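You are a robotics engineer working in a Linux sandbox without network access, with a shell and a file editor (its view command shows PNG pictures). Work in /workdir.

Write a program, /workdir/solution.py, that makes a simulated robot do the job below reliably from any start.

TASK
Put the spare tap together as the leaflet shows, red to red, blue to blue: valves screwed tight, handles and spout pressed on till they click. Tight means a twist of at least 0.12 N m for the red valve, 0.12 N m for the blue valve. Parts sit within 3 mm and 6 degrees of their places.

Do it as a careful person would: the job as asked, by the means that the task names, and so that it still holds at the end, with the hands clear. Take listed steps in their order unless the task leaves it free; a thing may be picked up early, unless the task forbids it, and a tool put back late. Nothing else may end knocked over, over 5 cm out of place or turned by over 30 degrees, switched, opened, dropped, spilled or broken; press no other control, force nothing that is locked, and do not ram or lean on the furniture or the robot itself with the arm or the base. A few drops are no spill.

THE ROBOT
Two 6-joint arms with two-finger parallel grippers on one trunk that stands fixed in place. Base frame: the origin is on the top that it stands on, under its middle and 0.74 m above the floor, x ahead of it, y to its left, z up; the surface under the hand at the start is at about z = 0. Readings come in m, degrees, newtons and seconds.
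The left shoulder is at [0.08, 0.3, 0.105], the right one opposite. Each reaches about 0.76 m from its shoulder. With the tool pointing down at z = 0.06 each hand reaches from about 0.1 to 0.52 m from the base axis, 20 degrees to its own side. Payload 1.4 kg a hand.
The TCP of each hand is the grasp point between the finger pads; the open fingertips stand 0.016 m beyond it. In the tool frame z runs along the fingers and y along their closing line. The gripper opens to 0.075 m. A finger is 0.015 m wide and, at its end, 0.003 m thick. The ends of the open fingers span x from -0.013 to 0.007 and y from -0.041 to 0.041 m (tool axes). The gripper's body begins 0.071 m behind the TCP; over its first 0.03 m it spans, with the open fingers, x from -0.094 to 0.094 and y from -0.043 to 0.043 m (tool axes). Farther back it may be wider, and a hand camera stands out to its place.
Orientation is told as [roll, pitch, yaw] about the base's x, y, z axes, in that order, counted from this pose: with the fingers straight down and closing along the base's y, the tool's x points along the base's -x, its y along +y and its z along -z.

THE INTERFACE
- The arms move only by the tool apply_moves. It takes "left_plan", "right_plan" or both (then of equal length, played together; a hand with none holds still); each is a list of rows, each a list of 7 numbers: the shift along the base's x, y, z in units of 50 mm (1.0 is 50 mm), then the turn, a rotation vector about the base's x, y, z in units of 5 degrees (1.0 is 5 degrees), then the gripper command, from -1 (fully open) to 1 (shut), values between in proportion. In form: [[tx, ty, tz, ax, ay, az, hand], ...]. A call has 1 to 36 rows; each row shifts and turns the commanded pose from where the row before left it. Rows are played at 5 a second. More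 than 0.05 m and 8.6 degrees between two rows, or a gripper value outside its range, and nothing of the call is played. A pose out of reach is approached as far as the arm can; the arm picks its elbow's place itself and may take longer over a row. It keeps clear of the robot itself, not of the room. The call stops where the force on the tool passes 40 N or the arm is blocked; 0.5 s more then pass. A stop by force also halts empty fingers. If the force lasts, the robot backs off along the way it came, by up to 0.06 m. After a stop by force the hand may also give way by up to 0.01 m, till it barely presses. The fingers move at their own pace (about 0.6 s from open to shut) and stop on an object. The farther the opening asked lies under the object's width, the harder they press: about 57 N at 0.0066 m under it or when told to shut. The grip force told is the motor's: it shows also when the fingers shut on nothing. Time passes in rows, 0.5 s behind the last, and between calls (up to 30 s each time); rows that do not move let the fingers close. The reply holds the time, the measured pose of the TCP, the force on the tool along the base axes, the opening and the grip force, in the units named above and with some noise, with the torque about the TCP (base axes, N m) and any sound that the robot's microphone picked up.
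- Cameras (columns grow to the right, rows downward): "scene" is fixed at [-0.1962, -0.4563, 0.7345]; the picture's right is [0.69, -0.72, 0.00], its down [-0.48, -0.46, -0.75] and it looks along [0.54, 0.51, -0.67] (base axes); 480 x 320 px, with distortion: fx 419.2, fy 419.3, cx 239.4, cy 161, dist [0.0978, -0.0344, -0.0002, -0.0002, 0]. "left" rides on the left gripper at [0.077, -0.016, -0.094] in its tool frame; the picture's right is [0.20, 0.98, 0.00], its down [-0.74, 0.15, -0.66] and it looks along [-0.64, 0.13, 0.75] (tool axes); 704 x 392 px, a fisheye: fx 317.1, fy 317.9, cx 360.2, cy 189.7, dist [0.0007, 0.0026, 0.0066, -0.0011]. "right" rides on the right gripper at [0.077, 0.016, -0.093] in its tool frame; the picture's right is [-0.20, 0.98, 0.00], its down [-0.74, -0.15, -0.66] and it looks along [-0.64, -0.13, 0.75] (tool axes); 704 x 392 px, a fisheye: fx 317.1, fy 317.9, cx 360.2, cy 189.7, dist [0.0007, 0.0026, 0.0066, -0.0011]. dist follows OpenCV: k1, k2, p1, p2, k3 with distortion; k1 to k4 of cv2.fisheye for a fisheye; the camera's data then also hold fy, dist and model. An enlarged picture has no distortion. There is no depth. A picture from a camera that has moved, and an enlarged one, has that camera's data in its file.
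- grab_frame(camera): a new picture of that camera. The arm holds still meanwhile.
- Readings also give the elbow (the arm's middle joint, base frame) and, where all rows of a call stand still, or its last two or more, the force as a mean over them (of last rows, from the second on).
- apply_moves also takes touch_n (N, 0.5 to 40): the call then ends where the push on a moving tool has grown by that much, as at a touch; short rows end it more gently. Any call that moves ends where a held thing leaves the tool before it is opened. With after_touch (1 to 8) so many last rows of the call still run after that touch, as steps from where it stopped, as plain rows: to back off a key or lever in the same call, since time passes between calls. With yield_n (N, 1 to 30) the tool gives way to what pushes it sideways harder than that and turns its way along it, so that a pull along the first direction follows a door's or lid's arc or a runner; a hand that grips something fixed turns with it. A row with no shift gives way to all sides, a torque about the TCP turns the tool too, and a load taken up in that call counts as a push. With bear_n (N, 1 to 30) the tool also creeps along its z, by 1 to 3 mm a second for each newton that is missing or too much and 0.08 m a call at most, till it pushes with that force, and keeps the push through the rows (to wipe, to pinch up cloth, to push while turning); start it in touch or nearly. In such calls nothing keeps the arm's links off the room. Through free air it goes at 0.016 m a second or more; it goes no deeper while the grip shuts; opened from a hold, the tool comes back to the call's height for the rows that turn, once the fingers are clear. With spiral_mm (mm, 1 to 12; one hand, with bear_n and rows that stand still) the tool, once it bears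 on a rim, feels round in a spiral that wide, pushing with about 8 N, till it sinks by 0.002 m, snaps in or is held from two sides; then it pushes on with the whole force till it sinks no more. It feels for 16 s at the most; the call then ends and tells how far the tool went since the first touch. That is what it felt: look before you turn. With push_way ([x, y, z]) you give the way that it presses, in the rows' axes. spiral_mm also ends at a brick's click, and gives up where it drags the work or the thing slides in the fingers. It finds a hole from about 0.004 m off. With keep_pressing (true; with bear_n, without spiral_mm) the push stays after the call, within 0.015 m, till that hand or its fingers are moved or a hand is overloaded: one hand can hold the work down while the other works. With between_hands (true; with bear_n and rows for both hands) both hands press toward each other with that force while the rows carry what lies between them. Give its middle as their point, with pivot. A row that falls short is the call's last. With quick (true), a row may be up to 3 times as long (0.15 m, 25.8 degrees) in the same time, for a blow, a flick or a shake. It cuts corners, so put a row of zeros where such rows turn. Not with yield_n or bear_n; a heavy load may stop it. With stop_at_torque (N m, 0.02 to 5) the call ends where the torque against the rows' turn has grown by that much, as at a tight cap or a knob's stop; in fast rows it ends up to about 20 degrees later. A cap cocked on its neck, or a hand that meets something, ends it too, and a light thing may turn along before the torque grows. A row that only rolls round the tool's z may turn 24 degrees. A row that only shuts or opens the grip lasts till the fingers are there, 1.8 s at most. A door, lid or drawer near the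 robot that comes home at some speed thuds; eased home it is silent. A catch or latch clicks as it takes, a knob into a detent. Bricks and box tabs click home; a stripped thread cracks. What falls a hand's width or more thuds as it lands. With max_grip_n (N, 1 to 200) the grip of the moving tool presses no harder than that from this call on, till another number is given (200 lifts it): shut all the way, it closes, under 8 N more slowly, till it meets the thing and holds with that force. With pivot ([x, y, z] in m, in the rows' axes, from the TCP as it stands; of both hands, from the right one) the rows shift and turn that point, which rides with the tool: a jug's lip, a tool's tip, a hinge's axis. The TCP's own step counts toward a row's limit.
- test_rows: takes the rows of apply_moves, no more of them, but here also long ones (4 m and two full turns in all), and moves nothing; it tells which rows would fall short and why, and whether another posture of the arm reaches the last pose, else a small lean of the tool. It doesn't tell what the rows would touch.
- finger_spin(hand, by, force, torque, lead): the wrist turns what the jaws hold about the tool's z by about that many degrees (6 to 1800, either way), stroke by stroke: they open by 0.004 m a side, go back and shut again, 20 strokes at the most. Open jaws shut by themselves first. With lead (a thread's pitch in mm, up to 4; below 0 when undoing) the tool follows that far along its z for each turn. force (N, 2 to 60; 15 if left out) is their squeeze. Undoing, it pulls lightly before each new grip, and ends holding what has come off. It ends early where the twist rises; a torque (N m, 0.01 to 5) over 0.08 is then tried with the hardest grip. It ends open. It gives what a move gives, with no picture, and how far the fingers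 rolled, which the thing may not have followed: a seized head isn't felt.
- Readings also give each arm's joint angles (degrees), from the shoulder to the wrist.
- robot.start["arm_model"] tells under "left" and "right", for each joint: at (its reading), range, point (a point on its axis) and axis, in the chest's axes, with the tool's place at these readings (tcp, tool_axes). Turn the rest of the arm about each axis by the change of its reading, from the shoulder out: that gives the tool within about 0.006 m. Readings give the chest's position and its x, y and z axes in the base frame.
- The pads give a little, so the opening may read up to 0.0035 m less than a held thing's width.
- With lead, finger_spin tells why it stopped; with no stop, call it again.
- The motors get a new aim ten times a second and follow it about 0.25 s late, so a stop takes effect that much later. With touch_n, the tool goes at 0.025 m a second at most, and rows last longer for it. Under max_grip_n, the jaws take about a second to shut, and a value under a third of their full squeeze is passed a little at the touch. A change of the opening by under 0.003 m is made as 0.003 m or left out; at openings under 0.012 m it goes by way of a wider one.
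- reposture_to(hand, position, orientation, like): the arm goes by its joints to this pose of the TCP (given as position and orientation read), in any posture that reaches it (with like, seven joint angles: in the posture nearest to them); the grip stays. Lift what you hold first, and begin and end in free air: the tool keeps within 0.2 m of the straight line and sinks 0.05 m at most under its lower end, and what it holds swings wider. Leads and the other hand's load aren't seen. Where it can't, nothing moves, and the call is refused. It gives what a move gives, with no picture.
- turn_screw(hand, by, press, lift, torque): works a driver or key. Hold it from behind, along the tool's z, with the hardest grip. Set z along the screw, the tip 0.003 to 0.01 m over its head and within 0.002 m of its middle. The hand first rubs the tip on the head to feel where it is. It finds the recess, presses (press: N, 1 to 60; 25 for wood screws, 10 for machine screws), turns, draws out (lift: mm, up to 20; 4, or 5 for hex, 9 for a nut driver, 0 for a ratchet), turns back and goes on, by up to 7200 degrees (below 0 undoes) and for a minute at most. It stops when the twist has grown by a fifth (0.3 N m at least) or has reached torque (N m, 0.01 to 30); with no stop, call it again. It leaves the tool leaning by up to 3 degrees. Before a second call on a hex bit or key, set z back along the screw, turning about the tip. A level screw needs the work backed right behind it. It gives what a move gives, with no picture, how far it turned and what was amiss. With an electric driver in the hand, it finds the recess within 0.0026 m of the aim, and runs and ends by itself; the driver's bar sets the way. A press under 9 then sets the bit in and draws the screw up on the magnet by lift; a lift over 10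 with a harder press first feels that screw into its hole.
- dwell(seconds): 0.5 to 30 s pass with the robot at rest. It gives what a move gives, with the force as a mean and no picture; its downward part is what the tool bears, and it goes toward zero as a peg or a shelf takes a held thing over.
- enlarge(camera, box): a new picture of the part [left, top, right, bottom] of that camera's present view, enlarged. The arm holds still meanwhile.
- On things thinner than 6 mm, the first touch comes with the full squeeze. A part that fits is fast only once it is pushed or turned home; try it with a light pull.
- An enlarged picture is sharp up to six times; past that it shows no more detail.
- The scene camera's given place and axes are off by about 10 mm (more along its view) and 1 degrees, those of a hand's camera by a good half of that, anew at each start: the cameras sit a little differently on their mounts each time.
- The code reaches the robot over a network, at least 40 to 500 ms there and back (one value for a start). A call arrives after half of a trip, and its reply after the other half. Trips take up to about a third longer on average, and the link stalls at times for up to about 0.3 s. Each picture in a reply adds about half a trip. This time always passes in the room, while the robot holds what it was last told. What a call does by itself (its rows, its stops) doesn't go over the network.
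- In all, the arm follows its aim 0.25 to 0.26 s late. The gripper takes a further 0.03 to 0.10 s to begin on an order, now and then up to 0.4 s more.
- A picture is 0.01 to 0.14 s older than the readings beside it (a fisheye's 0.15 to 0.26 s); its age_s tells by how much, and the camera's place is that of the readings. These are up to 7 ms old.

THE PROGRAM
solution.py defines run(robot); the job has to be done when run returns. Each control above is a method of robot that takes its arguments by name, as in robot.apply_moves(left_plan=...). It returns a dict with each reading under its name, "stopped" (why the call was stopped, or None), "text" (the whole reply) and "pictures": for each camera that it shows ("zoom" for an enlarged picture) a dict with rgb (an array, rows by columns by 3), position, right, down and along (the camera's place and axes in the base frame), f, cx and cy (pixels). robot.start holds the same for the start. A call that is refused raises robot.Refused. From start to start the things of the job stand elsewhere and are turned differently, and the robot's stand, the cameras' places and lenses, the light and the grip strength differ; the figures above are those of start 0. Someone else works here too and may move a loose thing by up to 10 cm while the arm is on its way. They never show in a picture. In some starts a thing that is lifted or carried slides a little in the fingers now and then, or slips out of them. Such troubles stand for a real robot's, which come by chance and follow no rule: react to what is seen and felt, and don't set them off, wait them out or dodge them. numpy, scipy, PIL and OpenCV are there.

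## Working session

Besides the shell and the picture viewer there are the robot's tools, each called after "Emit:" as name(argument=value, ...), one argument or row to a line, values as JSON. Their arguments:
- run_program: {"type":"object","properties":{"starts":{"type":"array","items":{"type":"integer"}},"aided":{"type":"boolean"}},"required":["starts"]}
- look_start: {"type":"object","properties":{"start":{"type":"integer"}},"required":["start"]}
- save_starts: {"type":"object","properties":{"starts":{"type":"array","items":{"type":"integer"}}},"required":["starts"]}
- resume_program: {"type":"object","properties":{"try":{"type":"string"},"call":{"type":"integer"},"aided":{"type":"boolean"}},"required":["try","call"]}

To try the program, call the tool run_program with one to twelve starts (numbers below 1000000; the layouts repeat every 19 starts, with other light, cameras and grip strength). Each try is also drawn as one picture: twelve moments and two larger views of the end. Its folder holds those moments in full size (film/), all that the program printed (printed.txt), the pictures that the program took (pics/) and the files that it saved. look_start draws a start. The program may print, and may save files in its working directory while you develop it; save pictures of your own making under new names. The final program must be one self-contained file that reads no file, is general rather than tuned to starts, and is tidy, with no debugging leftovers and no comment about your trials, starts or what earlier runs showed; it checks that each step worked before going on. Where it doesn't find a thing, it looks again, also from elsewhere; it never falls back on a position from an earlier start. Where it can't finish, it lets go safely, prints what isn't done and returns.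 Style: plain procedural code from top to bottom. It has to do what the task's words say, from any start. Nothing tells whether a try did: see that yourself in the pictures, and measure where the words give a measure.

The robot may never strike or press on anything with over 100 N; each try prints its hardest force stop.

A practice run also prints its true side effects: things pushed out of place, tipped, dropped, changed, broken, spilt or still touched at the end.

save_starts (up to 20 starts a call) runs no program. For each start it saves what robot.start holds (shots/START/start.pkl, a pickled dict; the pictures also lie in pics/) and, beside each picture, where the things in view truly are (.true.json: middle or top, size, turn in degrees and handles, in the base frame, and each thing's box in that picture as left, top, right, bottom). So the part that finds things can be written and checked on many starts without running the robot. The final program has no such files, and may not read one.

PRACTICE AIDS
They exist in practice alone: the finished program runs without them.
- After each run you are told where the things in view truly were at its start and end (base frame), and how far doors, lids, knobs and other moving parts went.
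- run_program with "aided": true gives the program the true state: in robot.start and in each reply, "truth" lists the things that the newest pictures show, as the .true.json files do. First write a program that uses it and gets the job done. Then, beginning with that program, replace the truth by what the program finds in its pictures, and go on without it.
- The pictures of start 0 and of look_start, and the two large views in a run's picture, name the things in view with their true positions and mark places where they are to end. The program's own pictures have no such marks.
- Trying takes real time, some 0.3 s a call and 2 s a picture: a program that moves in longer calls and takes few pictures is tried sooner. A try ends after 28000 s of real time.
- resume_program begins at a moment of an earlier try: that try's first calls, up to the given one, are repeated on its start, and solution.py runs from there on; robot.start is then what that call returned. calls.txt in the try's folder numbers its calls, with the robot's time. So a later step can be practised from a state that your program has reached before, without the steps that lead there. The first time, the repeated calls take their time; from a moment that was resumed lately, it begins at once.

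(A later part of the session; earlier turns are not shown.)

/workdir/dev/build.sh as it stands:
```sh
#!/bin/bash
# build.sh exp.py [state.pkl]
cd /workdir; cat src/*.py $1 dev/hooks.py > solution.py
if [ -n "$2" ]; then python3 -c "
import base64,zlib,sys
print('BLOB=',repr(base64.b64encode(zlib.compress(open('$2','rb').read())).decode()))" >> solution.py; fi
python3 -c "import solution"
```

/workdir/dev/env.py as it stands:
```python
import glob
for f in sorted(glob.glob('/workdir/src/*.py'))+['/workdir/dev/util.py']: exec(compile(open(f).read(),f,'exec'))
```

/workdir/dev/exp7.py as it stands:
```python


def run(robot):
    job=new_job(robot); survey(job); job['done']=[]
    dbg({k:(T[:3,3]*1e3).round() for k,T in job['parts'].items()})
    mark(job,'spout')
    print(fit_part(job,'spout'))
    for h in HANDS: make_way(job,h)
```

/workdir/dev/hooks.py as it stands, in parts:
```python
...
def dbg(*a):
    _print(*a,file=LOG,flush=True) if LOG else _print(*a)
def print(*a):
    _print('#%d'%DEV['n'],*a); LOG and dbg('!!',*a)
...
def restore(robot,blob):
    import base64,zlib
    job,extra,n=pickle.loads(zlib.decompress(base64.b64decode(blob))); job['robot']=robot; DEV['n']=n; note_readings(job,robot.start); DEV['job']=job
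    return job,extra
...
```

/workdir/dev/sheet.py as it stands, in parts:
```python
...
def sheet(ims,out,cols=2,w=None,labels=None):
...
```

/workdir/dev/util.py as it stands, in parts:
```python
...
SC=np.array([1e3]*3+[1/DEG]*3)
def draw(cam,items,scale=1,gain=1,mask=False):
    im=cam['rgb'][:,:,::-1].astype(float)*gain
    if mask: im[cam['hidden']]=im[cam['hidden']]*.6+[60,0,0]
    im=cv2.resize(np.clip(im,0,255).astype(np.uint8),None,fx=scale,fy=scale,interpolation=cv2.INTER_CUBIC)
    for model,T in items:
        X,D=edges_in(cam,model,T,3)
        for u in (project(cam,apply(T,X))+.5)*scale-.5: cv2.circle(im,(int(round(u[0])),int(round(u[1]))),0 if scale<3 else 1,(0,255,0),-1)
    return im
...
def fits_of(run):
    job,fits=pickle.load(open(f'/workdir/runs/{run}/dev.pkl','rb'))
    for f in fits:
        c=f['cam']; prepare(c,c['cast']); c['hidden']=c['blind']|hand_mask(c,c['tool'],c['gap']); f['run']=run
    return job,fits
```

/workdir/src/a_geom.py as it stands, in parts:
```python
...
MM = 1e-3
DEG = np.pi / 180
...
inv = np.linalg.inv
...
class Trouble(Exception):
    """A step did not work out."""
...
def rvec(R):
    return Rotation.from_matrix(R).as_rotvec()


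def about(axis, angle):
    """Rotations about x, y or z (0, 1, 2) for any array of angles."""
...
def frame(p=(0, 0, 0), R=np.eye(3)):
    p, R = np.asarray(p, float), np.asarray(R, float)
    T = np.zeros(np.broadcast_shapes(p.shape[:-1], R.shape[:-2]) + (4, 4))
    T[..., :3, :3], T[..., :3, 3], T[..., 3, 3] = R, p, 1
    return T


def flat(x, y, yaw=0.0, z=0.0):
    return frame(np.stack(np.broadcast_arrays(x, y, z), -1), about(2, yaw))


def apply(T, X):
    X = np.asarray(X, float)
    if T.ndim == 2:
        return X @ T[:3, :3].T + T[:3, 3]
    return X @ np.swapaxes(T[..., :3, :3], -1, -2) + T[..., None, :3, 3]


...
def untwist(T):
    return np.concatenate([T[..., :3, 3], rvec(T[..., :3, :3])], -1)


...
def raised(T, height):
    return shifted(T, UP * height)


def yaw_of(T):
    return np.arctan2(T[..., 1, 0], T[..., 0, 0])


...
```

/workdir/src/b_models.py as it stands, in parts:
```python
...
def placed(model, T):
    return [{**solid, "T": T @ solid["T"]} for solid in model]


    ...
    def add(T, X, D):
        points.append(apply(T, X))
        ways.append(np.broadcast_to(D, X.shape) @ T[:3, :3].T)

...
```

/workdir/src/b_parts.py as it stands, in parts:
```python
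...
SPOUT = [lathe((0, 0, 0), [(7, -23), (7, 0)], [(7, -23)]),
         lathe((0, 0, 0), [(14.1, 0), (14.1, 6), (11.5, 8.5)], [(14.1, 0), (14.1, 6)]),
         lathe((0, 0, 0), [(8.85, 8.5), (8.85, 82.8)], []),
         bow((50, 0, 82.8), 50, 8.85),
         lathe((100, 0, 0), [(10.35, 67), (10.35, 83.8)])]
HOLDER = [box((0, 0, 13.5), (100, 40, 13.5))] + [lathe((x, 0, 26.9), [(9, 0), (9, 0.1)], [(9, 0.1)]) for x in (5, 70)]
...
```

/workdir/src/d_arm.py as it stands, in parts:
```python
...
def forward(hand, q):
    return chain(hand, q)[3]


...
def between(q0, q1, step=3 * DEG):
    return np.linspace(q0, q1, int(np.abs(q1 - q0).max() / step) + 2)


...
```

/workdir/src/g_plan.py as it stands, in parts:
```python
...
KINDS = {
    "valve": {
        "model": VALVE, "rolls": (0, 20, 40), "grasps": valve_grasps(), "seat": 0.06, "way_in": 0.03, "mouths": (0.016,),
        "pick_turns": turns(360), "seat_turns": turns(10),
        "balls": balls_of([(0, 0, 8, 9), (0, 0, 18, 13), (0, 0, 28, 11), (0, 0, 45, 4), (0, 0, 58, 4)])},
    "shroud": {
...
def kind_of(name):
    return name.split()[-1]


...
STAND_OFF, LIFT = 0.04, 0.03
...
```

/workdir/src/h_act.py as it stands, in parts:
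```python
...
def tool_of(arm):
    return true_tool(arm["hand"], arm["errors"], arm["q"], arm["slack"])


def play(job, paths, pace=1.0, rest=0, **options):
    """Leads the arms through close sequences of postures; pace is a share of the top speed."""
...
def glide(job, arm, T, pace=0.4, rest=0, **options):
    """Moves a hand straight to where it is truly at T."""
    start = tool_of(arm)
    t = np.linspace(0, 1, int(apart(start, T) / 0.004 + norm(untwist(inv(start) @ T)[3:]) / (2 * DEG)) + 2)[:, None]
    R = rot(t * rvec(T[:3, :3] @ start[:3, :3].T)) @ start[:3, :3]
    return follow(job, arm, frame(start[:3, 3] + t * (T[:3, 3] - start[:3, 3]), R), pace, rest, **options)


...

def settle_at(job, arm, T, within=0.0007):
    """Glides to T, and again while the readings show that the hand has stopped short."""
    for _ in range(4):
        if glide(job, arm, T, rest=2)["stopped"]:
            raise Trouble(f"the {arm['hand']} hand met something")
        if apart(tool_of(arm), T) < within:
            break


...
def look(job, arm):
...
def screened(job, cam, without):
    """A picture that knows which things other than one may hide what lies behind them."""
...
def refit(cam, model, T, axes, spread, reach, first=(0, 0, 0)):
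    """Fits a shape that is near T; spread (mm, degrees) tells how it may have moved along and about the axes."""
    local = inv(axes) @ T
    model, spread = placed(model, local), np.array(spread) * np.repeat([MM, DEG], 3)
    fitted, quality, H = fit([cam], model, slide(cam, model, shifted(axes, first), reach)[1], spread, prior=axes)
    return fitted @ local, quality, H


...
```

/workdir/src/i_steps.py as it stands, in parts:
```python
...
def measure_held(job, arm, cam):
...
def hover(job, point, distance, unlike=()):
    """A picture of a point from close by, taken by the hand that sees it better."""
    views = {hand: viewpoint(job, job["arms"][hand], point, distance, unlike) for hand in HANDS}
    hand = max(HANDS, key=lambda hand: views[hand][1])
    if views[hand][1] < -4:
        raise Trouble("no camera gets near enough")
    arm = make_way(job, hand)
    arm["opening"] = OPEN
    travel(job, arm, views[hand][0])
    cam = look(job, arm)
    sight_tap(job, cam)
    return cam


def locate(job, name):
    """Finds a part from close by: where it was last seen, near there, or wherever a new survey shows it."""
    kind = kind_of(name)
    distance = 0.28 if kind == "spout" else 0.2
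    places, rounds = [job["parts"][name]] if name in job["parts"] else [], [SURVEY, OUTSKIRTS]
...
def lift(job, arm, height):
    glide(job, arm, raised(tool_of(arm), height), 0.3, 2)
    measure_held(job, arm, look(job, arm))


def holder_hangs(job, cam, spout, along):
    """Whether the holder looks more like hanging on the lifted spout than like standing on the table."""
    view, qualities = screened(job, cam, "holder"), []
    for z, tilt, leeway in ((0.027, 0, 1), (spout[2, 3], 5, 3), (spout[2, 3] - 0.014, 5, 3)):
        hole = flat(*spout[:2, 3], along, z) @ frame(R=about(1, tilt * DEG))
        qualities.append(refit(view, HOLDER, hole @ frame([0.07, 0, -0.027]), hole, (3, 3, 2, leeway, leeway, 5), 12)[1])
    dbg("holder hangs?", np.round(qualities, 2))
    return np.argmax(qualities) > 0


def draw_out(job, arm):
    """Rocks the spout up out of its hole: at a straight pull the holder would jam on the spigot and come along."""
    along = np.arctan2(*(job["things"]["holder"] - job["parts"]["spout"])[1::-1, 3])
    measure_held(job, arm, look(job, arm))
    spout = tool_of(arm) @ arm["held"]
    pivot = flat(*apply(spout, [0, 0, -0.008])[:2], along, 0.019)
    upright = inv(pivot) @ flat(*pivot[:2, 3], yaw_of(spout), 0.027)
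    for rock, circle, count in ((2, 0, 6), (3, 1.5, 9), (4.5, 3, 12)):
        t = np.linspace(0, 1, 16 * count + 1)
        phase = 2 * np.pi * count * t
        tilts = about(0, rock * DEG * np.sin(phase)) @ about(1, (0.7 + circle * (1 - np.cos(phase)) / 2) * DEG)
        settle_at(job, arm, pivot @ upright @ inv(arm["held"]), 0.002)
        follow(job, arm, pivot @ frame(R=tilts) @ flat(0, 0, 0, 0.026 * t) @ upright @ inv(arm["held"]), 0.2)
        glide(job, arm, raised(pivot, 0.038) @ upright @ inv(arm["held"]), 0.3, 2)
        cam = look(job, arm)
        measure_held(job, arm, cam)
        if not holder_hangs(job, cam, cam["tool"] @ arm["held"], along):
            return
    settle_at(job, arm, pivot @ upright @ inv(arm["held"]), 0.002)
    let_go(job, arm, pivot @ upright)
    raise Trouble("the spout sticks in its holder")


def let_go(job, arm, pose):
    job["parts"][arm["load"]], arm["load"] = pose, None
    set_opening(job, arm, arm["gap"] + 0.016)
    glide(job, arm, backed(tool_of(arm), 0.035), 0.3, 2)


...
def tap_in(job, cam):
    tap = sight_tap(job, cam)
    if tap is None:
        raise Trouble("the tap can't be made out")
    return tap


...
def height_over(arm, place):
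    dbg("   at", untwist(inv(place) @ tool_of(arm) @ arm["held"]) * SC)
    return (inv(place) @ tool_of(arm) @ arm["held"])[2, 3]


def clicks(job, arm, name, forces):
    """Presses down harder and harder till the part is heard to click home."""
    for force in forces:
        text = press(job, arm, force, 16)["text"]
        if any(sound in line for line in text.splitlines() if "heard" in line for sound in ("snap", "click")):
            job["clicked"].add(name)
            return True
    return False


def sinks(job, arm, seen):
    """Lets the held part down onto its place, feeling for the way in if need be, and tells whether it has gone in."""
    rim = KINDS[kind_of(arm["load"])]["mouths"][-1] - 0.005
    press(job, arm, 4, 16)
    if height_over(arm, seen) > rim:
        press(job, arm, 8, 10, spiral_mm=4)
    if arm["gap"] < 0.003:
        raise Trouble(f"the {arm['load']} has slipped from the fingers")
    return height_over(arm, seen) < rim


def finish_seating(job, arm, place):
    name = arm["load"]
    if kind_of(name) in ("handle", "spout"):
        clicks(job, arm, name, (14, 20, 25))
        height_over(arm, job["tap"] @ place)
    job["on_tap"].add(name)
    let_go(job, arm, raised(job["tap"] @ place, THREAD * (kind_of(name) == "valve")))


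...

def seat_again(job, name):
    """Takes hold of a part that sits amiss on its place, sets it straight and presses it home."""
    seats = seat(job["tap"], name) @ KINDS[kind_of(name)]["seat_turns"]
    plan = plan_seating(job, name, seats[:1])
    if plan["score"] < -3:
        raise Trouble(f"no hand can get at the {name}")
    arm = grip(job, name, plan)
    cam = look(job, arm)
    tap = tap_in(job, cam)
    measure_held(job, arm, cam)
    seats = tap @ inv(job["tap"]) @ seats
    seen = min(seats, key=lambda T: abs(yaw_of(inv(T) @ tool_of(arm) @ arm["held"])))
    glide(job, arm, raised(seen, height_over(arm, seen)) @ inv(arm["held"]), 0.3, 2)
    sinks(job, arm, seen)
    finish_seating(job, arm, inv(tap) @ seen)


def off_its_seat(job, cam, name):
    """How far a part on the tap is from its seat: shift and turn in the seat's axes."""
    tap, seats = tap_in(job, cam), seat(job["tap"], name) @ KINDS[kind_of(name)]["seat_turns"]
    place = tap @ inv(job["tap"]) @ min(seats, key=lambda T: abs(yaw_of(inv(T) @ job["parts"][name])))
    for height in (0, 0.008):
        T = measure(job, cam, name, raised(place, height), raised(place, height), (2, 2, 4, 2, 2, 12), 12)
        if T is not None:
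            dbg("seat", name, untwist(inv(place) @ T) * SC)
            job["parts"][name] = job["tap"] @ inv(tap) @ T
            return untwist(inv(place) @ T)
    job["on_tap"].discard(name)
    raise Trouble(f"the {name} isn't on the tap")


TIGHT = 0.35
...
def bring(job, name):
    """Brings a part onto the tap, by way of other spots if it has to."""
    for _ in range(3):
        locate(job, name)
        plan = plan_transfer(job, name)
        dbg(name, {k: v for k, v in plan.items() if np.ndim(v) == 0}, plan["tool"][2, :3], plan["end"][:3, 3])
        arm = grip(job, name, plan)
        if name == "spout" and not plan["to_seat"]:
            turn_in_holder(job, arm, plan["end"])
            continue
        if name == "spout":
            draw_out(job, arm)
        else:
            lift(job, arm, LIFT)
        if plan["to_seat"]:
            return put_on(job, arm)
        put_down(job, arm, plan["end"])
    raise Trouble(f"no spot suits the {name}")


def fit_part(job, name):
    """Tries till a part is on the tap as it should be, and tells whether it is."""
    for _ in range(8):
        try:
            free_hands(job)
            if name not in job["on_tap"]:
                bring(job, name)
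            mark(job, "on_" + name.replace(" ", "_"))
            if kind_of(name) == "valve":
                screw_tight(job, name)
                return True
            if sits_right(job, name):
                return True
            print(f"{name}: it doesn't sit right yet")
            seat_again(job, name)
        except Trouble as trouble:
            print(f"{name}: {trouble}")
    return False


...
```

```bash
cd /workdir && for s in 5 7 1; do grep -v "fit " runs/021_start$s/log.txt | cut -c1-200; done
```

```text
gap 0.0172 0.018 [ 0.2 -1.  -0.2]
== mark gripped call 30 t 69.2
start [ 0.    0.    3.13  1.54 -0.64 -0.01]
0 0 err [-0.25 -0.45  2.43  0.09  0.43 -0.1 ] [ 0.2 -0.2  5.3]
0 1 err [-1.22 -0.41  2.02 -0.13  0.22 -0.1 ] [ 1.7 -4.7 10.1]
      holder q0.67 [-0.36  0.21  0.04 -0.07 -0.64  0.85]  spout [-0.27 -0.03  1.59  0.95 -0.38 -0.24]
4 0 err [-1.19 -0.76 -1.58 -0.25  0.27 -0.16] [-1.1 -0.9  3.7]
      holder q0.68 [-0.22 -0.18  0.45 -0.23 -0.89  0.92]  spout [-0.22 -0.36 -2.01  0.84 -0.36 -0.29]
8 0 err [ 2.9   2.64 -3.61  0.51 -0.91  0.27] [ 1.  -0.4 -2.2]
8 1 err [ 2.66  2.87 -1.6   0.64 -0.96  0.13] [-0.5 -0.7 -3.5]
8 2 err [ 1.89 -0.37 -0.65  0.04 -0.14 -0.1 ] [ 1.   0.7 -2.9]
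      holder q0.72 [ 2.7   0.23  3.53 -0.42  0.59  0.39]  spout [ 2.85  0.09 -0.94  1.18 -0.79 -0.2 ]
12 0 err [ 0.12 -0.91  1.03 -0.26  0.05  0.18] [-0.5 -1.3 -0.6]
      holder q0.69 [ 1.3  -0.34  1.15 -0.59 -1.28  0.78]  spout [ 1.22 -0.27  0.79  0.95 -0.68  0.05]
16 0 err [-0.51 -0.14 -0.66 -0.05  0.04  0.1 ] [-0.8 -1.2 -2.4]
      holder q0.70 [ 0.82  0.49  1.23 -0.89 -2.32  0.63]  spout [ 0.64  0.54 -0.9   1.16 -0.73 -0.02]
20 0 err [-0.13 -0.02 -0.17 -0.14 -0.    0.04] [ 0.2  0.1 -1.5]
      holder q0.68 [ 0.86  0.47  1.53 -1.19 -1.35  0.54]  spout [ 1.19  0.8  -0.14  1.26 -0.88 -0.07]
24 0 err [-0.2   0.35  0.55  0.07 -0.01 -0.03] [-1.1  0.5 -1.2]
      holder q0.75 [ 0.99  0.28  1.48 -1.32 -1.75  0.49]  spout [ 1.08  1.1   0.55  1.48 -0.86 -0.14]
30 0 err [-0.75 -0.62 -0.56 -0.1   0.13  0.  ] [ 0.2 -0.5 -1.9]
      holder q0.73 [ 1.08  0.17  1.45 -1.35 -2.53  0.51]  spout [ 0.52  0.18 -0.54  1.35 -0.73 -0.09]
gap 0.0172 0.018 [ 0.2 -0.2  0.9]
== mark gripped call 34 t 58.1
start [-0.   -0.    1.14  3.12 -0.14  0.  ]
0 0 err [ 1.14 -0.25  0.22 -0.19 -0.28  0.1 ] [-0.9 -0.5  0.1]
      holder q0.68 [-1.67 -0.08 -2.09  0.29 -5.01 -0.58]  spout [ 0.62 -0.6  -0.21 -0.75 -0.15  0.08]
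4 0 err [ 0.11  0.1  -1.99  0.11 -0.24  0.2 ] [ 0.7  0.2 -1.8]
      holder q0.67 [-2.81 -0.17 -1.37  0.2  -5.24 -0.49]  spout [-0.4  -0.2  -2.43 -0.38 -0.1   0.17]
8 0 err [ 0.72  0.21 -0.9   0.27 -0.16  0.04] [ 0.6 -0.3 -0.7]
      holder q0.66 [-2.12 -0.06 -1.34  0.05 -5.13 -0.61]  spout [ 0.2  -0.04 -1.29 -0.15 -0.02  0.01]
12 0 err [ 0.84  0.51  0.98  0.1  -0.02  0.07] [-2.2  0.5 -1.4]
      holder q0.65 [-1.79  0.28 -1.45 -0.14 -4.84 -0.82]  spout [ 0.38  0.33  0.65 -0.29  0.06  0.08]
16 0 err [ 0.24  0.41 -0.83  0.1  -0.02  0.17] [-1.2  0.5 -2.4]
      holder q0.65 [-2.25  0.11 -2.3  -0.27 -4.19 -1.18]  spout [-0.22  0.29 -1.12 -0.24  0.06  0.2 ]
20 0 err [ 0.02  1.18  0.55  0.05  0.06 -0.04] [-0.5  0.  -2. ]
      holder q0.67 [-1.89  0.02 -2.74 -0.67 -3.8  -1.51]  spout [-0.51  1.08  0.26 -0.29  0.16  0.03]
24 0 err [-0.09 -0.23 -1.03 -0.08  0.11 -0.  ] [ 0.5  0.2 -1.6]
      holder q0.68 [-2.21 -0.01 -2.45 -0.85 -3.53 -1.49]  spout [-0.64 -0.31 -1.34 -0.43  0.2   0.1 ]
30 0 err [-0.03 -0.62  0.88 -0.08 -0.12 -0.27] [-0.1 -0.8 -0.6]
      holder q0.68 [-2.73 -0.53 -2.5  -0.99 -3.13 -1.44]  spout [-0.51 -0.68  0.57 -0.41 -0.06 -0.14]
gap 0.017 0.018 [ 0.6  0.1 -0.6]
== mark gripped call 32 t 65.6
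start [ 0.   -0.    3.77  0.72  0.75  0.  ]
0 0 err [-0.68  0.32  2.5   0.28  0.67 -0.01] [ 0.5 -1.2  5.8]
0 1 err [-1.3   0.18  2.21 -0.26  0.38  0.03] [ 1.7 -3.3 10. ]
      holder q0.68 [-1.71  0.13 -0.26  0.44 -0.52 -1.45]  spout [-0.64 -0.14  1.93  0.1   0.21 -0.34]
4 0 err [-1.14  0.27 -1.58 -0.11  0.3   0.06] [ 3.4 -1.5  8.4]
      holder q0.68 [-1.54  0.19 -0.18  0.72 -0.67 -1.51]  spout [-0.5  -0.04 -1.86  0.26  0.14 -0.31]
8 0 err [ 1.39  1.06 -4.69  0.2  -0.82  0.1 ] [-1.1  1.5 -2.3]
8 1 err [ 2.81  2.95 -1.27  0.77 -0.91  0.13] [-0.5 -0.1 -4.2]
8 2 err [ 2.34  1.92 -0.5   0.53 -0.51 -0.05] [ 0.5  0.6 -3. ]
      holder q0.62 [ 1.86  1.6   5.    0.46  1.46 -2.46]  spout [ 2.53  1.56 -0.75  0.73 -0.24 -0.88]
12 0 err [-0.8  -0.56 -0.74 -0.26  0.03  0.28] [-0.7 -0.2 -2.3]
      holder q0.61 [-2.87 -0.83  8.45  0.98 -0.62 -2.51]  spout [-1.03 -0.78 -0.61  0.18  0.67 -0.68]
16 0 err [-0.47  1.2  -0.22 -0.02  0.25 -0.16] [-0.4  0.2 -4.2]
      holder q0.61 [-3.47  0.82 13.07  0.85 -0.19 -4.  ]  spout [-1.15  0.65 -0.25  0.02  1.53 -1.76]
20 0 err [-0.34  0.34  0.78  0.09  0.33 -0.03] [ 0.2 -0.2 -5.2]
      holder q0.60 [-4.08 -0.21 18.36  0.1   0.1  -4.13]  spout [-1.75 -0.12  1.3   0.26  2.22 -1.93]
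24 0 err [-0.4  -0.56 -0.42  0.27  0.07 -0.12] [-0.3 -0.1 -3.9]
      holder q0.60 [-4.29 -1.13 20.91 -0.27 -0.09 -3.92]  spout [-1.89 -0.93  0.32  0.51  2.03 -2.08]
30 0 err [ 0.18  0.2   1.32  0.02 -0.27  0.11] [-0.6 -0.2 -3.9]
      holder q0.59 [-3.9  -0.54 27.27  1.84  0.   -2.93]  spout [-1.29 -0.58  1.35 -0.27  1.85 -2.13]
```

```bash
cd /workdir && cat > dev/t30.py <<'E'
exec(open('/workdir/dev/env.py').read())
ims=[]
for run,k in (('020_start7',10),('021_start7',None),('021_start1',None),('021_start5',None)):
    job,fits=fits_of(run)
    f=[f for f in fits if f['k']==k][0] if k else fits[-1]; cam=f['cam']
    holder=job['things']['holder']; along=np.arctan2(*(job["things"]["holder"] - job["parts"]["spout"])[1::-1, 3])
    cam['screen']=placed(SPOUT,f['T'])
    hole=flat(*f['T'][:2,3],along,0.027)
    T,q,_=refit(cam,HOLDER,hole@frame([0.07,0,-0.027]),hole,(3,3,2,1,1,5),12)
    print(run,q,untwist(inv(hole)@T)*SC)
    ims.append(draw(cam,[(HOLDER,T)],1.0,1.2))
sheet(ims,'/workdir/v/a.jpg',2)
E
python3 dev/t30.py
```

```text
020_start7 0.6714851140587466 [ 67.86  -2.21 -28.33  -0.04  -0.02   0.02]
021_start7 0.7172592272850533 [ 68.92  -1.3  -28.08   0.11  -0.04  -1.07]
021_start1 0.5520600094904463 [ 67.11  -7.52 -26.46  -0.06  -0.26  -2.75]
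021_start5 0.7197116655990907 [ 71.13   0.65 -23.87  -0.09  -1.59   0.42]
```

View /workdir/v/a.jpg

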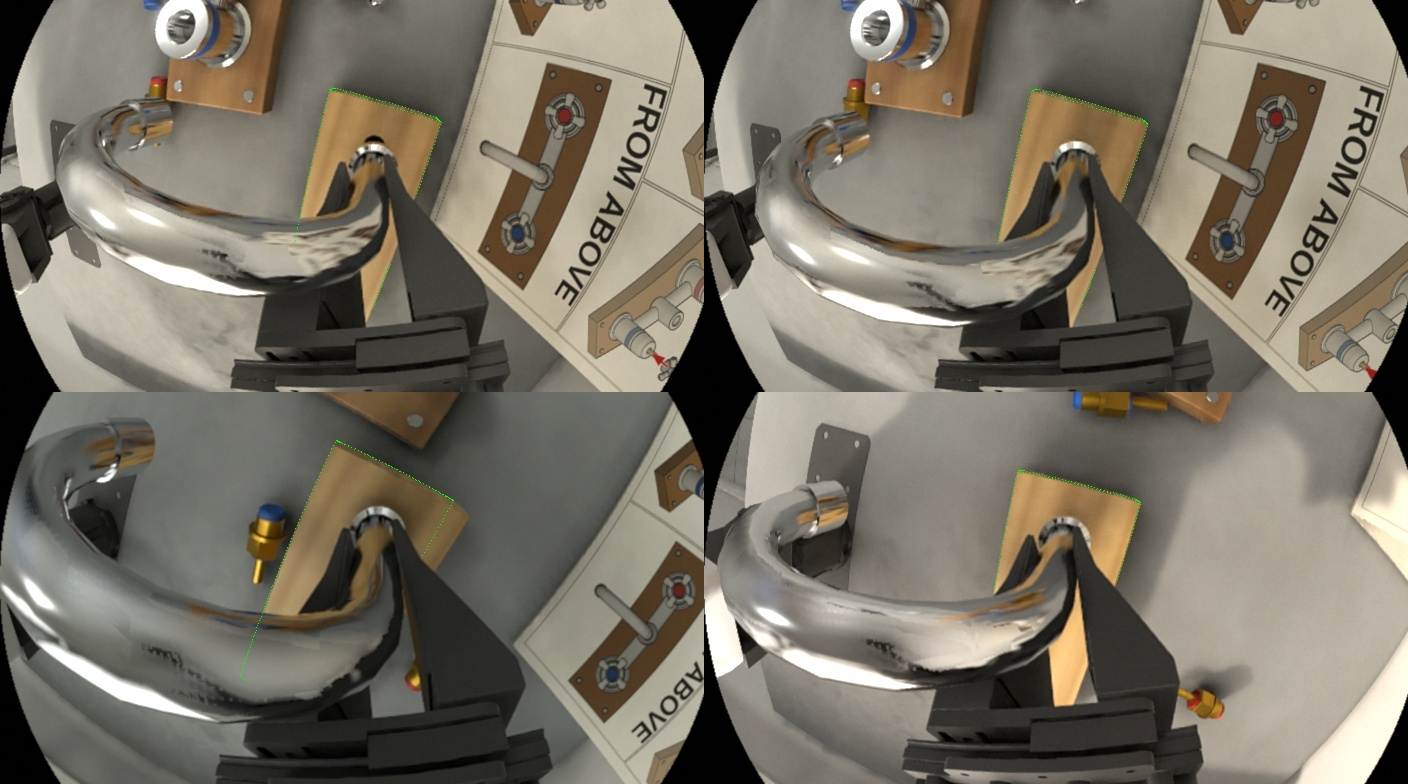

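```bash
cd /workdir && python3 - <<'E'
p='src/i_steps.py'; s=open(p).read()
a=s.index('def holder_hangs'); b=s.index('def let_go')
s=s[:a]+'''def holder_rise(job, cam, hole, height):
    """How far the holder has come up with the spout, which is lifted out of its hole by that height."""
    view, body = screened(job, cam, "holder"), frame([0.07, 0, -0.027])
    fits = [refit(view, HOLDER, T @ body, T, (3, 3, 3, 2, 2, 5), 12)
            for T in (hole @ frame([0, 0, rise], about(1, rise / 0.17)) for rise in np.linspace(0, height, 4))]
    dbg("holder rise", [(round(f[1], 2), round((f[0] @ inv(body))[2, 3] / MM - 27)) for f in fits])
    return (max(fits, key=lambda found: found[1])[0] @ inv(body))[2, 3] - 0.027


def draw_out(job, arm):
    """Eases the spout out of its hole, leaning toward the holder's far end: else the holder jams on the spigot and comes along."""
    measure_held(job, arm, look(job, arm))
    spout = tool_of(arm) @ arm["held"]
    along = np.arctan2(*(job["things"]["holder"] - spout)[1::-1, 3])
    hole = flat(*apply(spout, [0, 0, -0.008])[:2], along, 0.027)
    upright = frame([0, 0, 0.008]) @ inv(hole) @ flat(*hole[:2, 3], yaw_of(spout), spout[2, 3]) @ inv(arm["held"])
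    height = 0.0
    for sideways in (0, 2, -2, 3.5, -3.5, 0):
        leaning_tool = hole @ frame([0, 0, -0.008], about(0, sideways * DEG) @ about(1, 2.5 * DEG)) @ upright
        rise = 0.0
        while rise < 0.008:
            if height > 0.03:
                return
            for step in np.arange(0, 0.0181, 0.003):
                glide(job, arm, raised(leaning_tool, height + step), 0.2, 2)
            height += step
            rise = holder_rise(job, look(job, arm), hole, height)
        height = max(height - rise, 0)
        glide(job, arm, raised(leaning_tool, height), 0.2, 2)
    let_go(job, arm, spout)
    raise Trouble("the spout sticks in its holder")


'''+s[b:]
s=s.replace('''            draw_out(job, arm)
        else:
            lift(job, arm, LIFT)
''','''            draw_out(job, arm)
        lift(job, arm, LIFT * (name != "spout"))
''')
open(p,'w').write(s)
E
cat > dev/exp9.py <<'E'


def jac(hand,q):
    T=forward(hand,q); Ts=forward(hand,q+np.eye(6)*1e-6)
    return np.c_[(Ts[:,:3,3]-T[:3,3]),rvec(Ts[:,:3,:3]@T[:3,:3].T)].T/1e-6

def run(robot):
    job,x=restore(robot,BLOB); arm=job['arms'][x['hand']]; h=arm['hand']
    sinks(job,arm,x['seen'])
    def step(dq):
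        r=play(job,{h:np.array([arm['q']+dq])},0.5,4)
        W=np.r_[r[h+'_wrist_force'],r[h+'_torque']]
        return arm['q'].copy(),jac(h,arm['q']).T@W,W
    q0,t0,W=step(np.zeros(6)); dbg(q0/DEG,t0,W); dbg(jac(h,q0))
    for j,a in enumerate((1.5,1.0,1.0,5,5,5)):
        cmd=0
        for d in (1,-1,-1,1):
            dq=np.eye(6)[j]*a*d*DEG; cmd=cmd+dq
            q,t,W=step(dq); dbg(j,'cmd',cmd[j]/DEG,'dq',(q-q0)/DEG,'tau',t-t0,'W',W)
E
dev/build.sh dev/exp9.py runs/020_start0/state_lined_spout.pkl && echo ok
```

```text
ok
```

Emit:
resume_program(
  try="020_start0",
  call=48,
  aided=true,
)

```text
start 0: the program ran to its end; ended at 129 s after 26 calls; force stops 0; side effects: mixer spout is still touched; picture: runs/022_start0/film.png
truly, at the start (base frame, m): valve shroud middle [0.446, 0.367, 0.014], turned -143.0 degrees; valve shroud middle [0.411, 0.191, 0.014], turned 81.0 degrees; red valve middle [0.221, -0.228, 0.013], turned -122.0 degrees; red cross handle middle [0.32, 0.27, 0.014], turned 7.0 degrees; blue valve middle [0.437, -0.203, 0.011], turned 145.0 degrees; blue cross handle middle [0.306, 0.413, 0.014], turned 96.0 degrees; swan spout middle [0.289, -0.157, 0.089], turned -84.0 degrees; valve holder middle [0.352, -0.221, 0.014], turned -80.0 degrees; tap leaflet middle [0.578, 0.098, 0.133], turned -91.0 degrees; filter spout middle [0.387, 0.548, 0.085], turned -30.0 degrees; hose connector middle [0.32, 0.58, 0.036], turned -90.0 degrees; spout holder middle [0.36, 0.58, 0.013], turned -90.0 degrees; flow knob middle [0.23, 0.58, 0.011], turned -90.0 degrees; filter housing middle [0.425, 0.685, 0.051], turned -90.0 degrees; filter housing middle [0.33, 0.685, 0.051], turned -90.0 degrees; filter housing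 middle [0.235, 0.685, 0.051], turned -90.0 degrees
truly, at the end (base frame, m): valve shroud middle [0.446, 0.367, 0.014], turned -143.0 degrees; valve shroud middle [0.411, 0.191, 0.014], turned 81.0 degrees; red valve middle [0.221, -0.228, 0.013], turned -122.0 degrees; red cross handle middle [0.32, 0.27, 0.014], turned 7.0 degrees; blue valve middle [0.437, -0.203, 0.011], turned 145.0 degrees; blue cross handle middle [0.306, 0.413, 0.014], turned 96.0 degrees; swan spout middle [0.241, 0.079, 0.147], turned -90.0 degrees; tap leaflet middle [0.578, 0.098, 0.133], turned -91.0 degrees; filter spout middle [0.387, 0.548, 0.085], turned -30.0 degrees; hose connector middle [0.32, 0.58, 0.036], turned -90.0 degrees; valve holder middle [0.353, -0.224, 0.014], turned -81.0 degrees; flow knob middle [0.23, 0.58, 0.011], turned -90.0 degrees; spout holder middle [0.36, 0.58, 0.013], turned -90.0 degrees; filter housing middle [0.235, 0.685, 0.051], turned -90.0 degrees; filter housing middle [0.33, 0.685, 0.051], turned -90.0 degrees; filter housing middle [0.425, 0.685, 0.051], turned -90.0 degrees
```

```bash
cd /workdir && cat runs/022*/log.txt | cut -c1-200
```

```text
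   #49 right {'bear_n': 4} F [0.6, 1.7, 3.6] gap 0.0172 | 
   at [ 1.89 -2.68  1.11 -1.06 -0.39  0.1 ]
   at [ 1.89 -2.68  1.11 -1.06 -0.39  0.1 ]
[ 46.47  28.43  72.1   72.98  20.88 105.44] [-0.5  -1.36 -1.21 -0.35  0.12  0.06] [ 1.5   0.3   3.5  -0.09 -0.03  0.01]
[[-0.38  0.02 -0.14 -0.15 -0.11  0.04]
 [ 0.23  0.02 -0.14 -0.15  0.09  0.02]
 [ 0.   -0.41 -0.29 -0.04  0.1   0.  ]
 [ 0.   -0.72 -0.72 -0.72  0.68 -0.19]
 [-0.    0.69  0.69  0.69  0.72  0.32]
 [ 1.    0.    0.    0.    0.11 -0.93]]
0 cmd 1.5 dq [ 1.17 -0.19  0.02 -0.37 -1.18  0.42] tau [-1.65 -0.63 -0.03  0.33 -0.56 -0.04] W [ 3.3  -3.9   4.8  -0.14 -0.12  0.  ]
0 cmd 0.0 dq [ 0.11 -0.14  0.26 -0.49  0.11  0.15] tau [ 0.61  0.75  1.08  0.59  0.07 -0.06] W [-1.   -0.9   1.4   0.01  0.03 -0.06]
0 cmd -1.5 dq [-1.02  0.06  0.25 -0.14  1.39  0.12] tau [ 1.92  2.01  1.82  0.54  0.26 -0.1 ] W [-2.8   1.7  -1.7   0.09  0.06 -0.03]
0 cmd 0.0 dq [ 0.   -0.04  0.28 -0.28  0.61  0.21] tau [-0.05 -0.16  0.26  0.34  0.03 -0.08] W [ 0.7  -1.3   3.7  -0.04  0.    0.02]
1 cmd 1.0 dq [-0.    0.2   0.27 -0.29  0.67  0.31] tau [-0.06 -2.45 -1.01  0.47  0.41 -0.12] W [ 0.   -2.5   9.2  -0.16 -0.08  0.01]
1 cmd 0.0 dq [-0.04 -0.12  0.46 -0.44  0.7   0.28] tau [ 0.06  0.66  0.58  0.13 -0.1  -0.01] W [ 1.   -0.1   1.7   0.   -0.03 -0.03]
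1 cmd -1.0 dq [ 0.14 -0.76  0.33 -0.27 -0.18  0.19] tau [ 0.65  1.98  1.67  0.36 -0.2  -0.11] W [-0.4   0.   -1.8   0.12 -0.04  0.  ]
1 cmd 0.0 dq [ 0.07 -0.45  0.71 -0.69 -0.01  0.13] tau [ 0.49  0.2   0.24  0.1   0.11 -0.04] W [ 0.4   0.6   2.9  -0.05 -0.03  0.01]
2 cmd 1.0 dq [-0.09 -0.49  1.32 -1.15  0.85  0.05] tau [-0.59 -1.42 -0.81  0.04  0.05 -0.03] W [ 2.   -1.4   6.8  -0.13 -0.11  0.  ]
2 cmd 0.0 dq [ 0.    0.02  0.09 -0.16  0.4   0.12] tau [ 0.55  1.01  1.25  0.55 -0.03 -0.13] W [-0.8  -1.1   0.6   0.07 -0.01  0.  ]
2 cmd -1.0 dq [ 0.01 -0.02 -0.34  0.09  0.14  0.11] tau [ 0.41  1.9   1.74  0.53 -0.28 -0.11] W [-0.2  -0.8  -1.4   0.03  0.01  0.02]
2 cmd 0.0 dq [ 0.09 -0.22  0.43 -0.51  0.03  0.01] tau [0.33 0.3  0.27 0.07 0.07 0.01] W [ 0.7   0.6   2.7  -0.05 -0.02 -0.03]
3 cmd 5.0 dq [ 0.11 -0.1   0.13  0.53  0.04  0.27] tau [-0.13 -0.02 -0.68 -0.82  0.05  0.  ] W [ 3.1   2.4   3.1   0.17 -0.17  0.02]
3 cmd 0.0 dq [-0.04 -0.11  0.2  -0.27  0.05  0.22] tau [ 0.92  1.32  1.55  0.68 -0.04 -0.15] W [-1.6  -0.8  -0.1   0.01 -0.02  0.  ]
3 cmd -5.0 dq [ 0.06 -0.29  0.47 -0.81  0.05  0.09] tau [ 0.62  0.37  1.17  1.02  0.07 -0.09] W [-1.6  -2.1   2.7  -0.2   0.11 -0.01]
3 cmd 0.0 dq [ 0.14  0.05 -0.3   0.23 -0.11 -0.14] tau [ 0.41  1.81  1.32  0.17 -0.22 -0.05] W [ 0.6   0.6  -1.1   0.04 -0.01  0.01]
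4 cmd 5.0 dq [-0.04  0.26 -0.71  0.62  1.19  0.01] tau [-0.05  2.4   1.89  0.35 -0.71 -0.08] W [ 0.9  -0.8  -2.7  -0.04 -0.16 -0.02]
4 cmd 0.0 dq [ 0.03 -0.05 -0.19  0.13 -0.03  0.07] tau [ 0.67  2.04  1.72  0.43 -0.19 -0.08] W [-0.4   0.1  -1.7   0.04  0.02  0.  ]
4 cmd -5.0 dq [ 0.17 -0.12 -0.28  0.25 -1.7  -0.01] tau [ 1.54  1.13  0.96  0.22  0.49 -0.04] W [-1.6   2.    0.5   0.17  0.13 -0.02]
4 cmd 0.0 dq [-0.1  -0.23 -0.09  0.26 -0.43 -0.09] tau [ 0.52  1.81  1.49  0.35 -0.19 -0.04] W [ 0.    0.2  -1.1   0.02  0.01 -0.02]
5 cmd 5.0 dq [-0.01 -0.09 -0.52  0.87 -0.44  4.74] tau [ 0.78  2.13  1.88  0.52 -0.24 -0.11] W [-0.8  -0.1  -2.    0.02 -0.03  0.  ]
5 cmd 0.0 dq [-0.1   0.16 -0.97  0.99 -0.47 -0.17] tau [ 0.51  2.02  1.72  0.41 -0.3  -0.11] W [-0.2  -0.3  -1.8   0.05 -0.05  0.01]
5 cmd -5.0 dq [-0.08 -0.17 -0.23 -0.05 -0.54 -4.59] tau [ 0.27  1.83  0.97 -0.19 -0.24  0.04] W [ 1.7   1.9  -1.    0.02 -0.02 -0.01]
5 cmd 0.0 dq [-0.11  0.03 -0.58  0.54 -0.51 -0.39] tau [ 0.96  1.94  1.63  0.36 -0.11 -0.1 ] W [-0.9   0.6  -1.6   0.07 -0.04 -0.01]
```

```bash
cd /workdir && python3 - <<'E'
p='src/h_act.py'; s=open(p).read()
s=s.replace('''def settle_at(''','''GIVE = np.array([0.36, 0.36, 0.45, 5.5, 5.5, 5.5]) * DEG


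def bear_down(job, arm, force):
    """Winds each soft joint up by its share, so that the hand pushes down harder by that force, and no more to the side."""
    levers = (forward(arm["hand"], arm["q"] + 1e-4 * np.eye(6)) - forward(arm["hand"], arm["q"]))[:, 2, 3] / 1e-4
    return play(job, {arm["hand"]: between(arm["q"], arm["q"] - force * levers * GIVE)[1:]}, 0.12, 3)


def settle_at(''')
open(p,'w').write(s)
p='src/i_steps.py'; s=open(p).read()
a=s.index('def clicks'); b=s.index('def sinks')
s=s[:a]+'''def clicks(job, arm):
    """Pushes straight down harder and harder till the held part is heard to click home, then eases off."""
    pushed, heard = 0, False
    while not heard and pushed < 40 and arm["force"][2] < 27:
        reply = bear_down(job, arm, 3)
        dbg("   push", pushed + 3, arm["force"], reply[arm["hand"] + "_torque"])
        pushed = 0 if reply["stopped"] else pushed + 3
        heard = any(sound in line for line in reply["text"].splitlines() if "heard" in line for sound in ("snap", "click"))
        if reply["stopped"]:
            break
    bear_down(job, arm, -pushed)
    dbg("   eased", arm["force"])
    return heard


'''+s[b:]
s=s.replace('''        clicks(job, arm, name, (14, 20, 25))
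        height_over(arm, job["tap"] @ place)
''','''        cam = look(job, arm)
        seen = tap_in(job, cam) @ place
        measure_held(job, arm, cam)
        T = tool_of(arm) @ arm["held"]
        dbg("   sunk", untwist(inv(seen) @ T) * SC)
        glide(job, arm, T @ flat(0, 0, -yaw_of(inv(seen) @ T)) @ inv(arm["held"]), 0.3, 2)
        if clicks(job, arm):
            job["clicked"].add(name)
''')
a=s.index('def seat_again'); b=s.index('def off_its_seat')
s=s[:a]+s[b:]
s=s.replace('''            print(f"{name}: it doesn't sit right yet")
            seat_again(job, name)
''','''            job["on_tap"].discard(name)
            job["clicked"].discard(name)
            print(f"{name}: it doesn't sit right yet")
''')
s=s.replace('''        if name == "spout":
            draw_out(job, arm)
        lift(job, arm, LIFT * (name != "spout"))
''','''        if name == "spout" and job["parts"][name][2, 3] < 0.05:
            draw_out(job, arm)
        lift(job, arm, KINDS[kind_of(name)]["way_in"] if job["parts"][name][2, 3] > 0.05 else LIFT * (name != "spout"))
''')
open(p,'w').write(s)
E
dev/build.sh dev/exp7.py && echo ok
```

```text
ok
```

Emit:
run_program(
  starts=[5,1,7,4],
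  aided=true,
)

```text
start 5: the program ran to its end; ended at 142 s after 74 calls; force stops 0; side effects: none; picture: runs/023_start5/film.png
truly, at the start (base frame, m): valve shroud middle [0.336, 0.282, 0.014], turned -16.0 degrees; valve shroud middle [0.172, 0.022, 0.014], turned -85.0 degrees; red valve middle [0.442, -0.315, 0.013], turned 172.0 degrees; red cross handle middle [0.419, 0.223, 0.014], turned -49.0 degrees; blue valve middle [0.27, -0.12, 0.013], turned -57.0 degrees; blue cross handle middle [0.43, 0.084, 0.014], turned -32.0 degrees; swan spout middle [0.218, -0.215, 0.089], turned -87.0 degrees; valve holder middle [0.279, -0.282, 0.014], turned -82.0 degrees; filter spout middle [0.387, 0.498, 0.085], turned -30.0 degrees; hose connector middle [0.32, 0.53, 0.036], turned -90.0 degrees; spout holder middle [0.36, 0.53, 0.013], turned -90.0 degrees; tap leaflet middle [0.601, 0.113, 0.133], turned -92.0 degrees; flow knob middle [0.23, 0.53, 0.011], turned -90.0 degrees; filter housing middle [0.425, 0.635, 0.051], turned -90.0 degrees; filter housing middle [0.33, 0.635, 0.051], turned -90.0 degrees; filter housing middle [0.235, 0.635, 0.051], turned -90.0 degrees
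truly, at the end (base frame, m): valve shroud middle [0.336, 0.282, 0.014], turned -16.0 degrees; valve shroud middle [0.172, 0.022, 0.014], turned -85.0 degrees; red valve middle [0.442, -0.315, 0.013], turned 172.0 degrees; red cross handle middle [0.419, 0.223, 0.014], turned -49.0 degrees; blue valve middle [0.27, -0.12, 0.013], turned -57.0 degrees; blue cross handle middle [0.43, 0.084, 0.014], turned -32.0 degrees; swan spout middle [0.241, 0.031, 0.145], turned -91.0 degrees; filter spout middle [0.387, 0.498, 0.085], turned -30.0 degrees; hose connector middle [0.32, 0.53, 0.036], turned -90.0 degrees; valve holder middle [0.279, -0.283, 0.014], turned -82.0 degrees; flow knob middle [0.23, 0.53, 0.011], turned -90.0 degrees; filter housing middle [0.235, 0.635, 0.051], turned -90.0 degrees; spout holder middle [0.36, 0.53, 0.013], turned -90.0 degrees; filter housing middle [0.33, 0.635, 0.051], turned -90.0 degrees; filter housing middle [0.425, 0.635, 0.051], turned -90.0 degrees
#73 True

start 1: the program ran to its end; ended at 141 s after 89 calls; force stops 0; side effects: none; picture: runs/023_start1/film.png
truly, at the start (base frame, m): valve shroud middle [0.142, 0.243, 0.014], turned -32.0 degrees; valve shroud middle [0.229, 0.424, 0.014], turned 11.0 degrees; red valve middle [0.389, -0.229, 0.013], turned 84.0 degrees; red cross handle middle [0.071, 0.148, 0.014], turned -144.0 degrees; blue valve middle [0.228, -0.217, 0.011], turned -5.0 degrees; blue cross handle middle [0.3, 0.31, 0.014], turned -42.0 degrees; swan spout middle [0.234, -0.157, 0.089], turned -88.0 degrees; valve holder middle [0.293, -0.225, 0.014], turned -84.0 degrees; filter spout middle [0.337, 0.498, 0.085], turned -30.0 degrees; spout holder middle [0.31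, 0.53, 0.013], turned -90.0 degrees; hose connector middle [0.27, 0.53, 0.036], turned -90.0 degrees; tap leaflet middle [0.539, 0.025, 0.133], turned -90.0 degrees; flow knob middle [0.18, 0.53, 0.011], turned -90.0 degrees; filter housing middle [0.375, 0.635, 0.051], turned -90.0 degrees; filter housing middle [0.28, 0.635, 0.051], turned -90.0 degrees; filter housing middle [0.185, 0.635, 0.051], turned -90.0 degrees
truly, at the end (base frame, m): valve shroud middle [0.142, 0.243, 0.014], turned -32.0 degrees; valve shroud middle [0.229, 0.424, 0.014], turned 11.0 degrees; red valve middle [0.389, -0.229, 0.013], turned 84.0 degrees; red cross handle middle [0.071, 0.148, 0.014], turned -144.0 degrees; blue valve middle [0.228, -0.217, 0.011], turned -5.0 degrees; blue cross handle middle [0.3, 0.31, 0.014], turned -42.0 degrees; swan spout middle [0.191, 0.031, 0.145], turned -91.0 degrees; filter spout middle [0.337, 0.498, 0.085], turned -30.0 degrees; spout holder middle [0.31, 0.53, 0.013], turned -90.0 degrees; flow knob middle [0.18, 0.53, 0.011], turned -90.0 degrees; valve holder middle [0.293, -0.225, 0.014], turned -84.0 degrees; filter housing middle [0.28, 0.635, 0.051], turned -90.0 degrees; filter housing middle [0.185, 0.635, 0.051], turned -90.0 degrees; filter housing middle [0.375, 0.635, 0.051], turned -90.0 degrees
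#88 True

start 7: the program ran to its end; ended at 108 s after 73 calls; force stops 0; side effects: none; picture: runs/023_start7/film.png
truly, at the start (base frame, m): valve shroud middle [0.154, 0.21, 0.014], turned -95.0 degrees; valve shroud middle [0.222, 0.313, 0.014], turned 171.0 degrees; red valve middle [0.229, -0.169, 0.013], turned -93.0 degrees; red cross handle middle [0.564, 0.314, 0.014], turned 150.0 degrees; blue valve middle [0.209, -0.047, 0.011], turned 172.0 degrees; blue cross handle middle [0.383, -0.042, 0.014], turned 135.0 degrees; swan spout middle [0.368, -0.153, 0.089], turned -97.0 degrees; valve holder middle [0.415, -0.23, 0.014], turned -93.0 degrees; filter spout middle [0.387, 0.448, 0.085], turned -30.0 degrees; spout holder middle [0.36, 0.48, 0.013], turned -90.0 degrees; hose connector middle [0.32, 0.48, 0.036], turned -90.0 degrees; flow knob middle [0.23, 0.48, 0.011], turned -90.0 degrees; filter housing middle [0.425, 0.585, 0.051], turned -90.0 degrees; filter housing middle [0.33, 0.585, 0.051], turned -90.0 degrees; tap leaflet middle [0.583, -0.019, 0.133], turned -92.0 degrees; filter housing middle [0.235, 0.585, 0.051], turned -90.0 degrees
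truly, at the end (base frame, m): valve shroud middle [0.154, 0.21, 0.014], turned -95.0 degrees; valve shroud middle [0.222, 0.313, 0.014], turned 171.0 degrees; red valve middle [0.229, -0.169, 0.013], turned -93.0 degrees; red cross handle middle [0.564, 0.314, 0.014], turned 150.0 degrees; blue valve middle [0.209, -0.047, 0.011], turned 172.0 degrees; blue cross handle middle [0.383, -0.042, 0.014], turned 135.0 degrees; swan spout middle [0.241, -0.019, 0.145], turned -91.0 degrees; filter spout middle [0.387, 0.448, 0.085], turned -30.0 degrees; hose connector middle [0.32, 0.48, 0.036], turned -90.0 degrees; flow knob middle [0.23, 0.48, 0.011], turned -90.0 degrees; filter housing middle [0.235, 0.585, 0.051], turned -90.0 degrees; filter housing middle [0.33, 0.585, 0.051], turned -90.0 degrees; spout holder middle [0.36, 0.48, 0.013], turned -90.0 degrees; filter housing middle [0.425, 0.585, 0.051], turned -90.0 degrees; valve holder middle [0.415, -0.23, 0.014], turned -93.0 degrees
#72 True

start 4: the program ran to its end; ended at 140 s after 90 calls; force stops 0; side effects: none; picture: runs/023_start4/film.png
truly, at the start (base frame, m): valve shroud middle [0.385, 0.437, 0.014], turned -57.0 degrees; valve shroud middle [0.426, 0.365, 0.014], turned 159.0 degrees; red valve middle [0.434, 0.037, 0.013], turned 160.0 degrees; red cross handle middle [0.2, 0.346, 0.014], turned -91.0 degrees; blue valve middle [0.352, 0.108, 0.013], turned -168.0 degrees; blue cross handle middle [0.303, 0.326, 0.014], turned -104.0 degrees; swan spout middle [0.316, -0.108, 0.089], turned -65.0 degrees; valve holder middle [0.397, -0.148, 0.014], turned -61.0 degrees; tap leaflet middle [0.606, 0.065, 0.133], turned -91.0 degrees; filter spout middle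 [0.387, 0.598, 0.085], turned -30.0 degrees; hose connector middle [0.32, 0.63, 0.036], turned -90.0 degrees; spout holder middle [0.36, 0.63, 0.013], turned -90.0 degrees; flow knob middle [0.23, 0.63, 0.011], turned -90.0 degrees; filter housing middle [0.425, 0.735, 0.051], turned -90.0 degrees; filter housing middle [0.33, 0.735, 0.051], turned -90.0 degrees
truly, at the end (base frame, m): valve shroud middle [0.385, 0.437, 0.014], turned -57.0 degrees; valve shroud middle [0.426, 0.365, 0.014], turned 159.0 degrees; red valve middle [0.434, 0.037, 0.013], turned 160.0 degrees; red cross handle middle [0.2, 0.346, 0.014], turned -91.0 degrees; blue valve middle [0.352, 0.108, 0.013], turned -168.0 degrees; blue cross handle middle [0.303, 0.326, 0.014], turned -104.0 degrees; swan spout middle [0.241, 0.129, 0.145], turned -89.0 degrees; filter spout middle [0.387, 0.598, 0.085], turned -30.0 degrees; hose connector middle [0.32, 0.63, 0.036], turned -90.0 degrees; flow knob middle [0.23, 0.63, 0.011], turned -90.0 degrees; spout holder middle [0.36, 0.63, 0.013], turned -90.0 degrees; valve holder middle [0.396, -0.147, 0.014], turned -61.0 degrees; filter housing middle [0.235, 0.735, 0.051], turned -90.0 degrees; filter housing middle [0.33, 0.735, 0.051], turned -90.0 degrees
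#89 True
```

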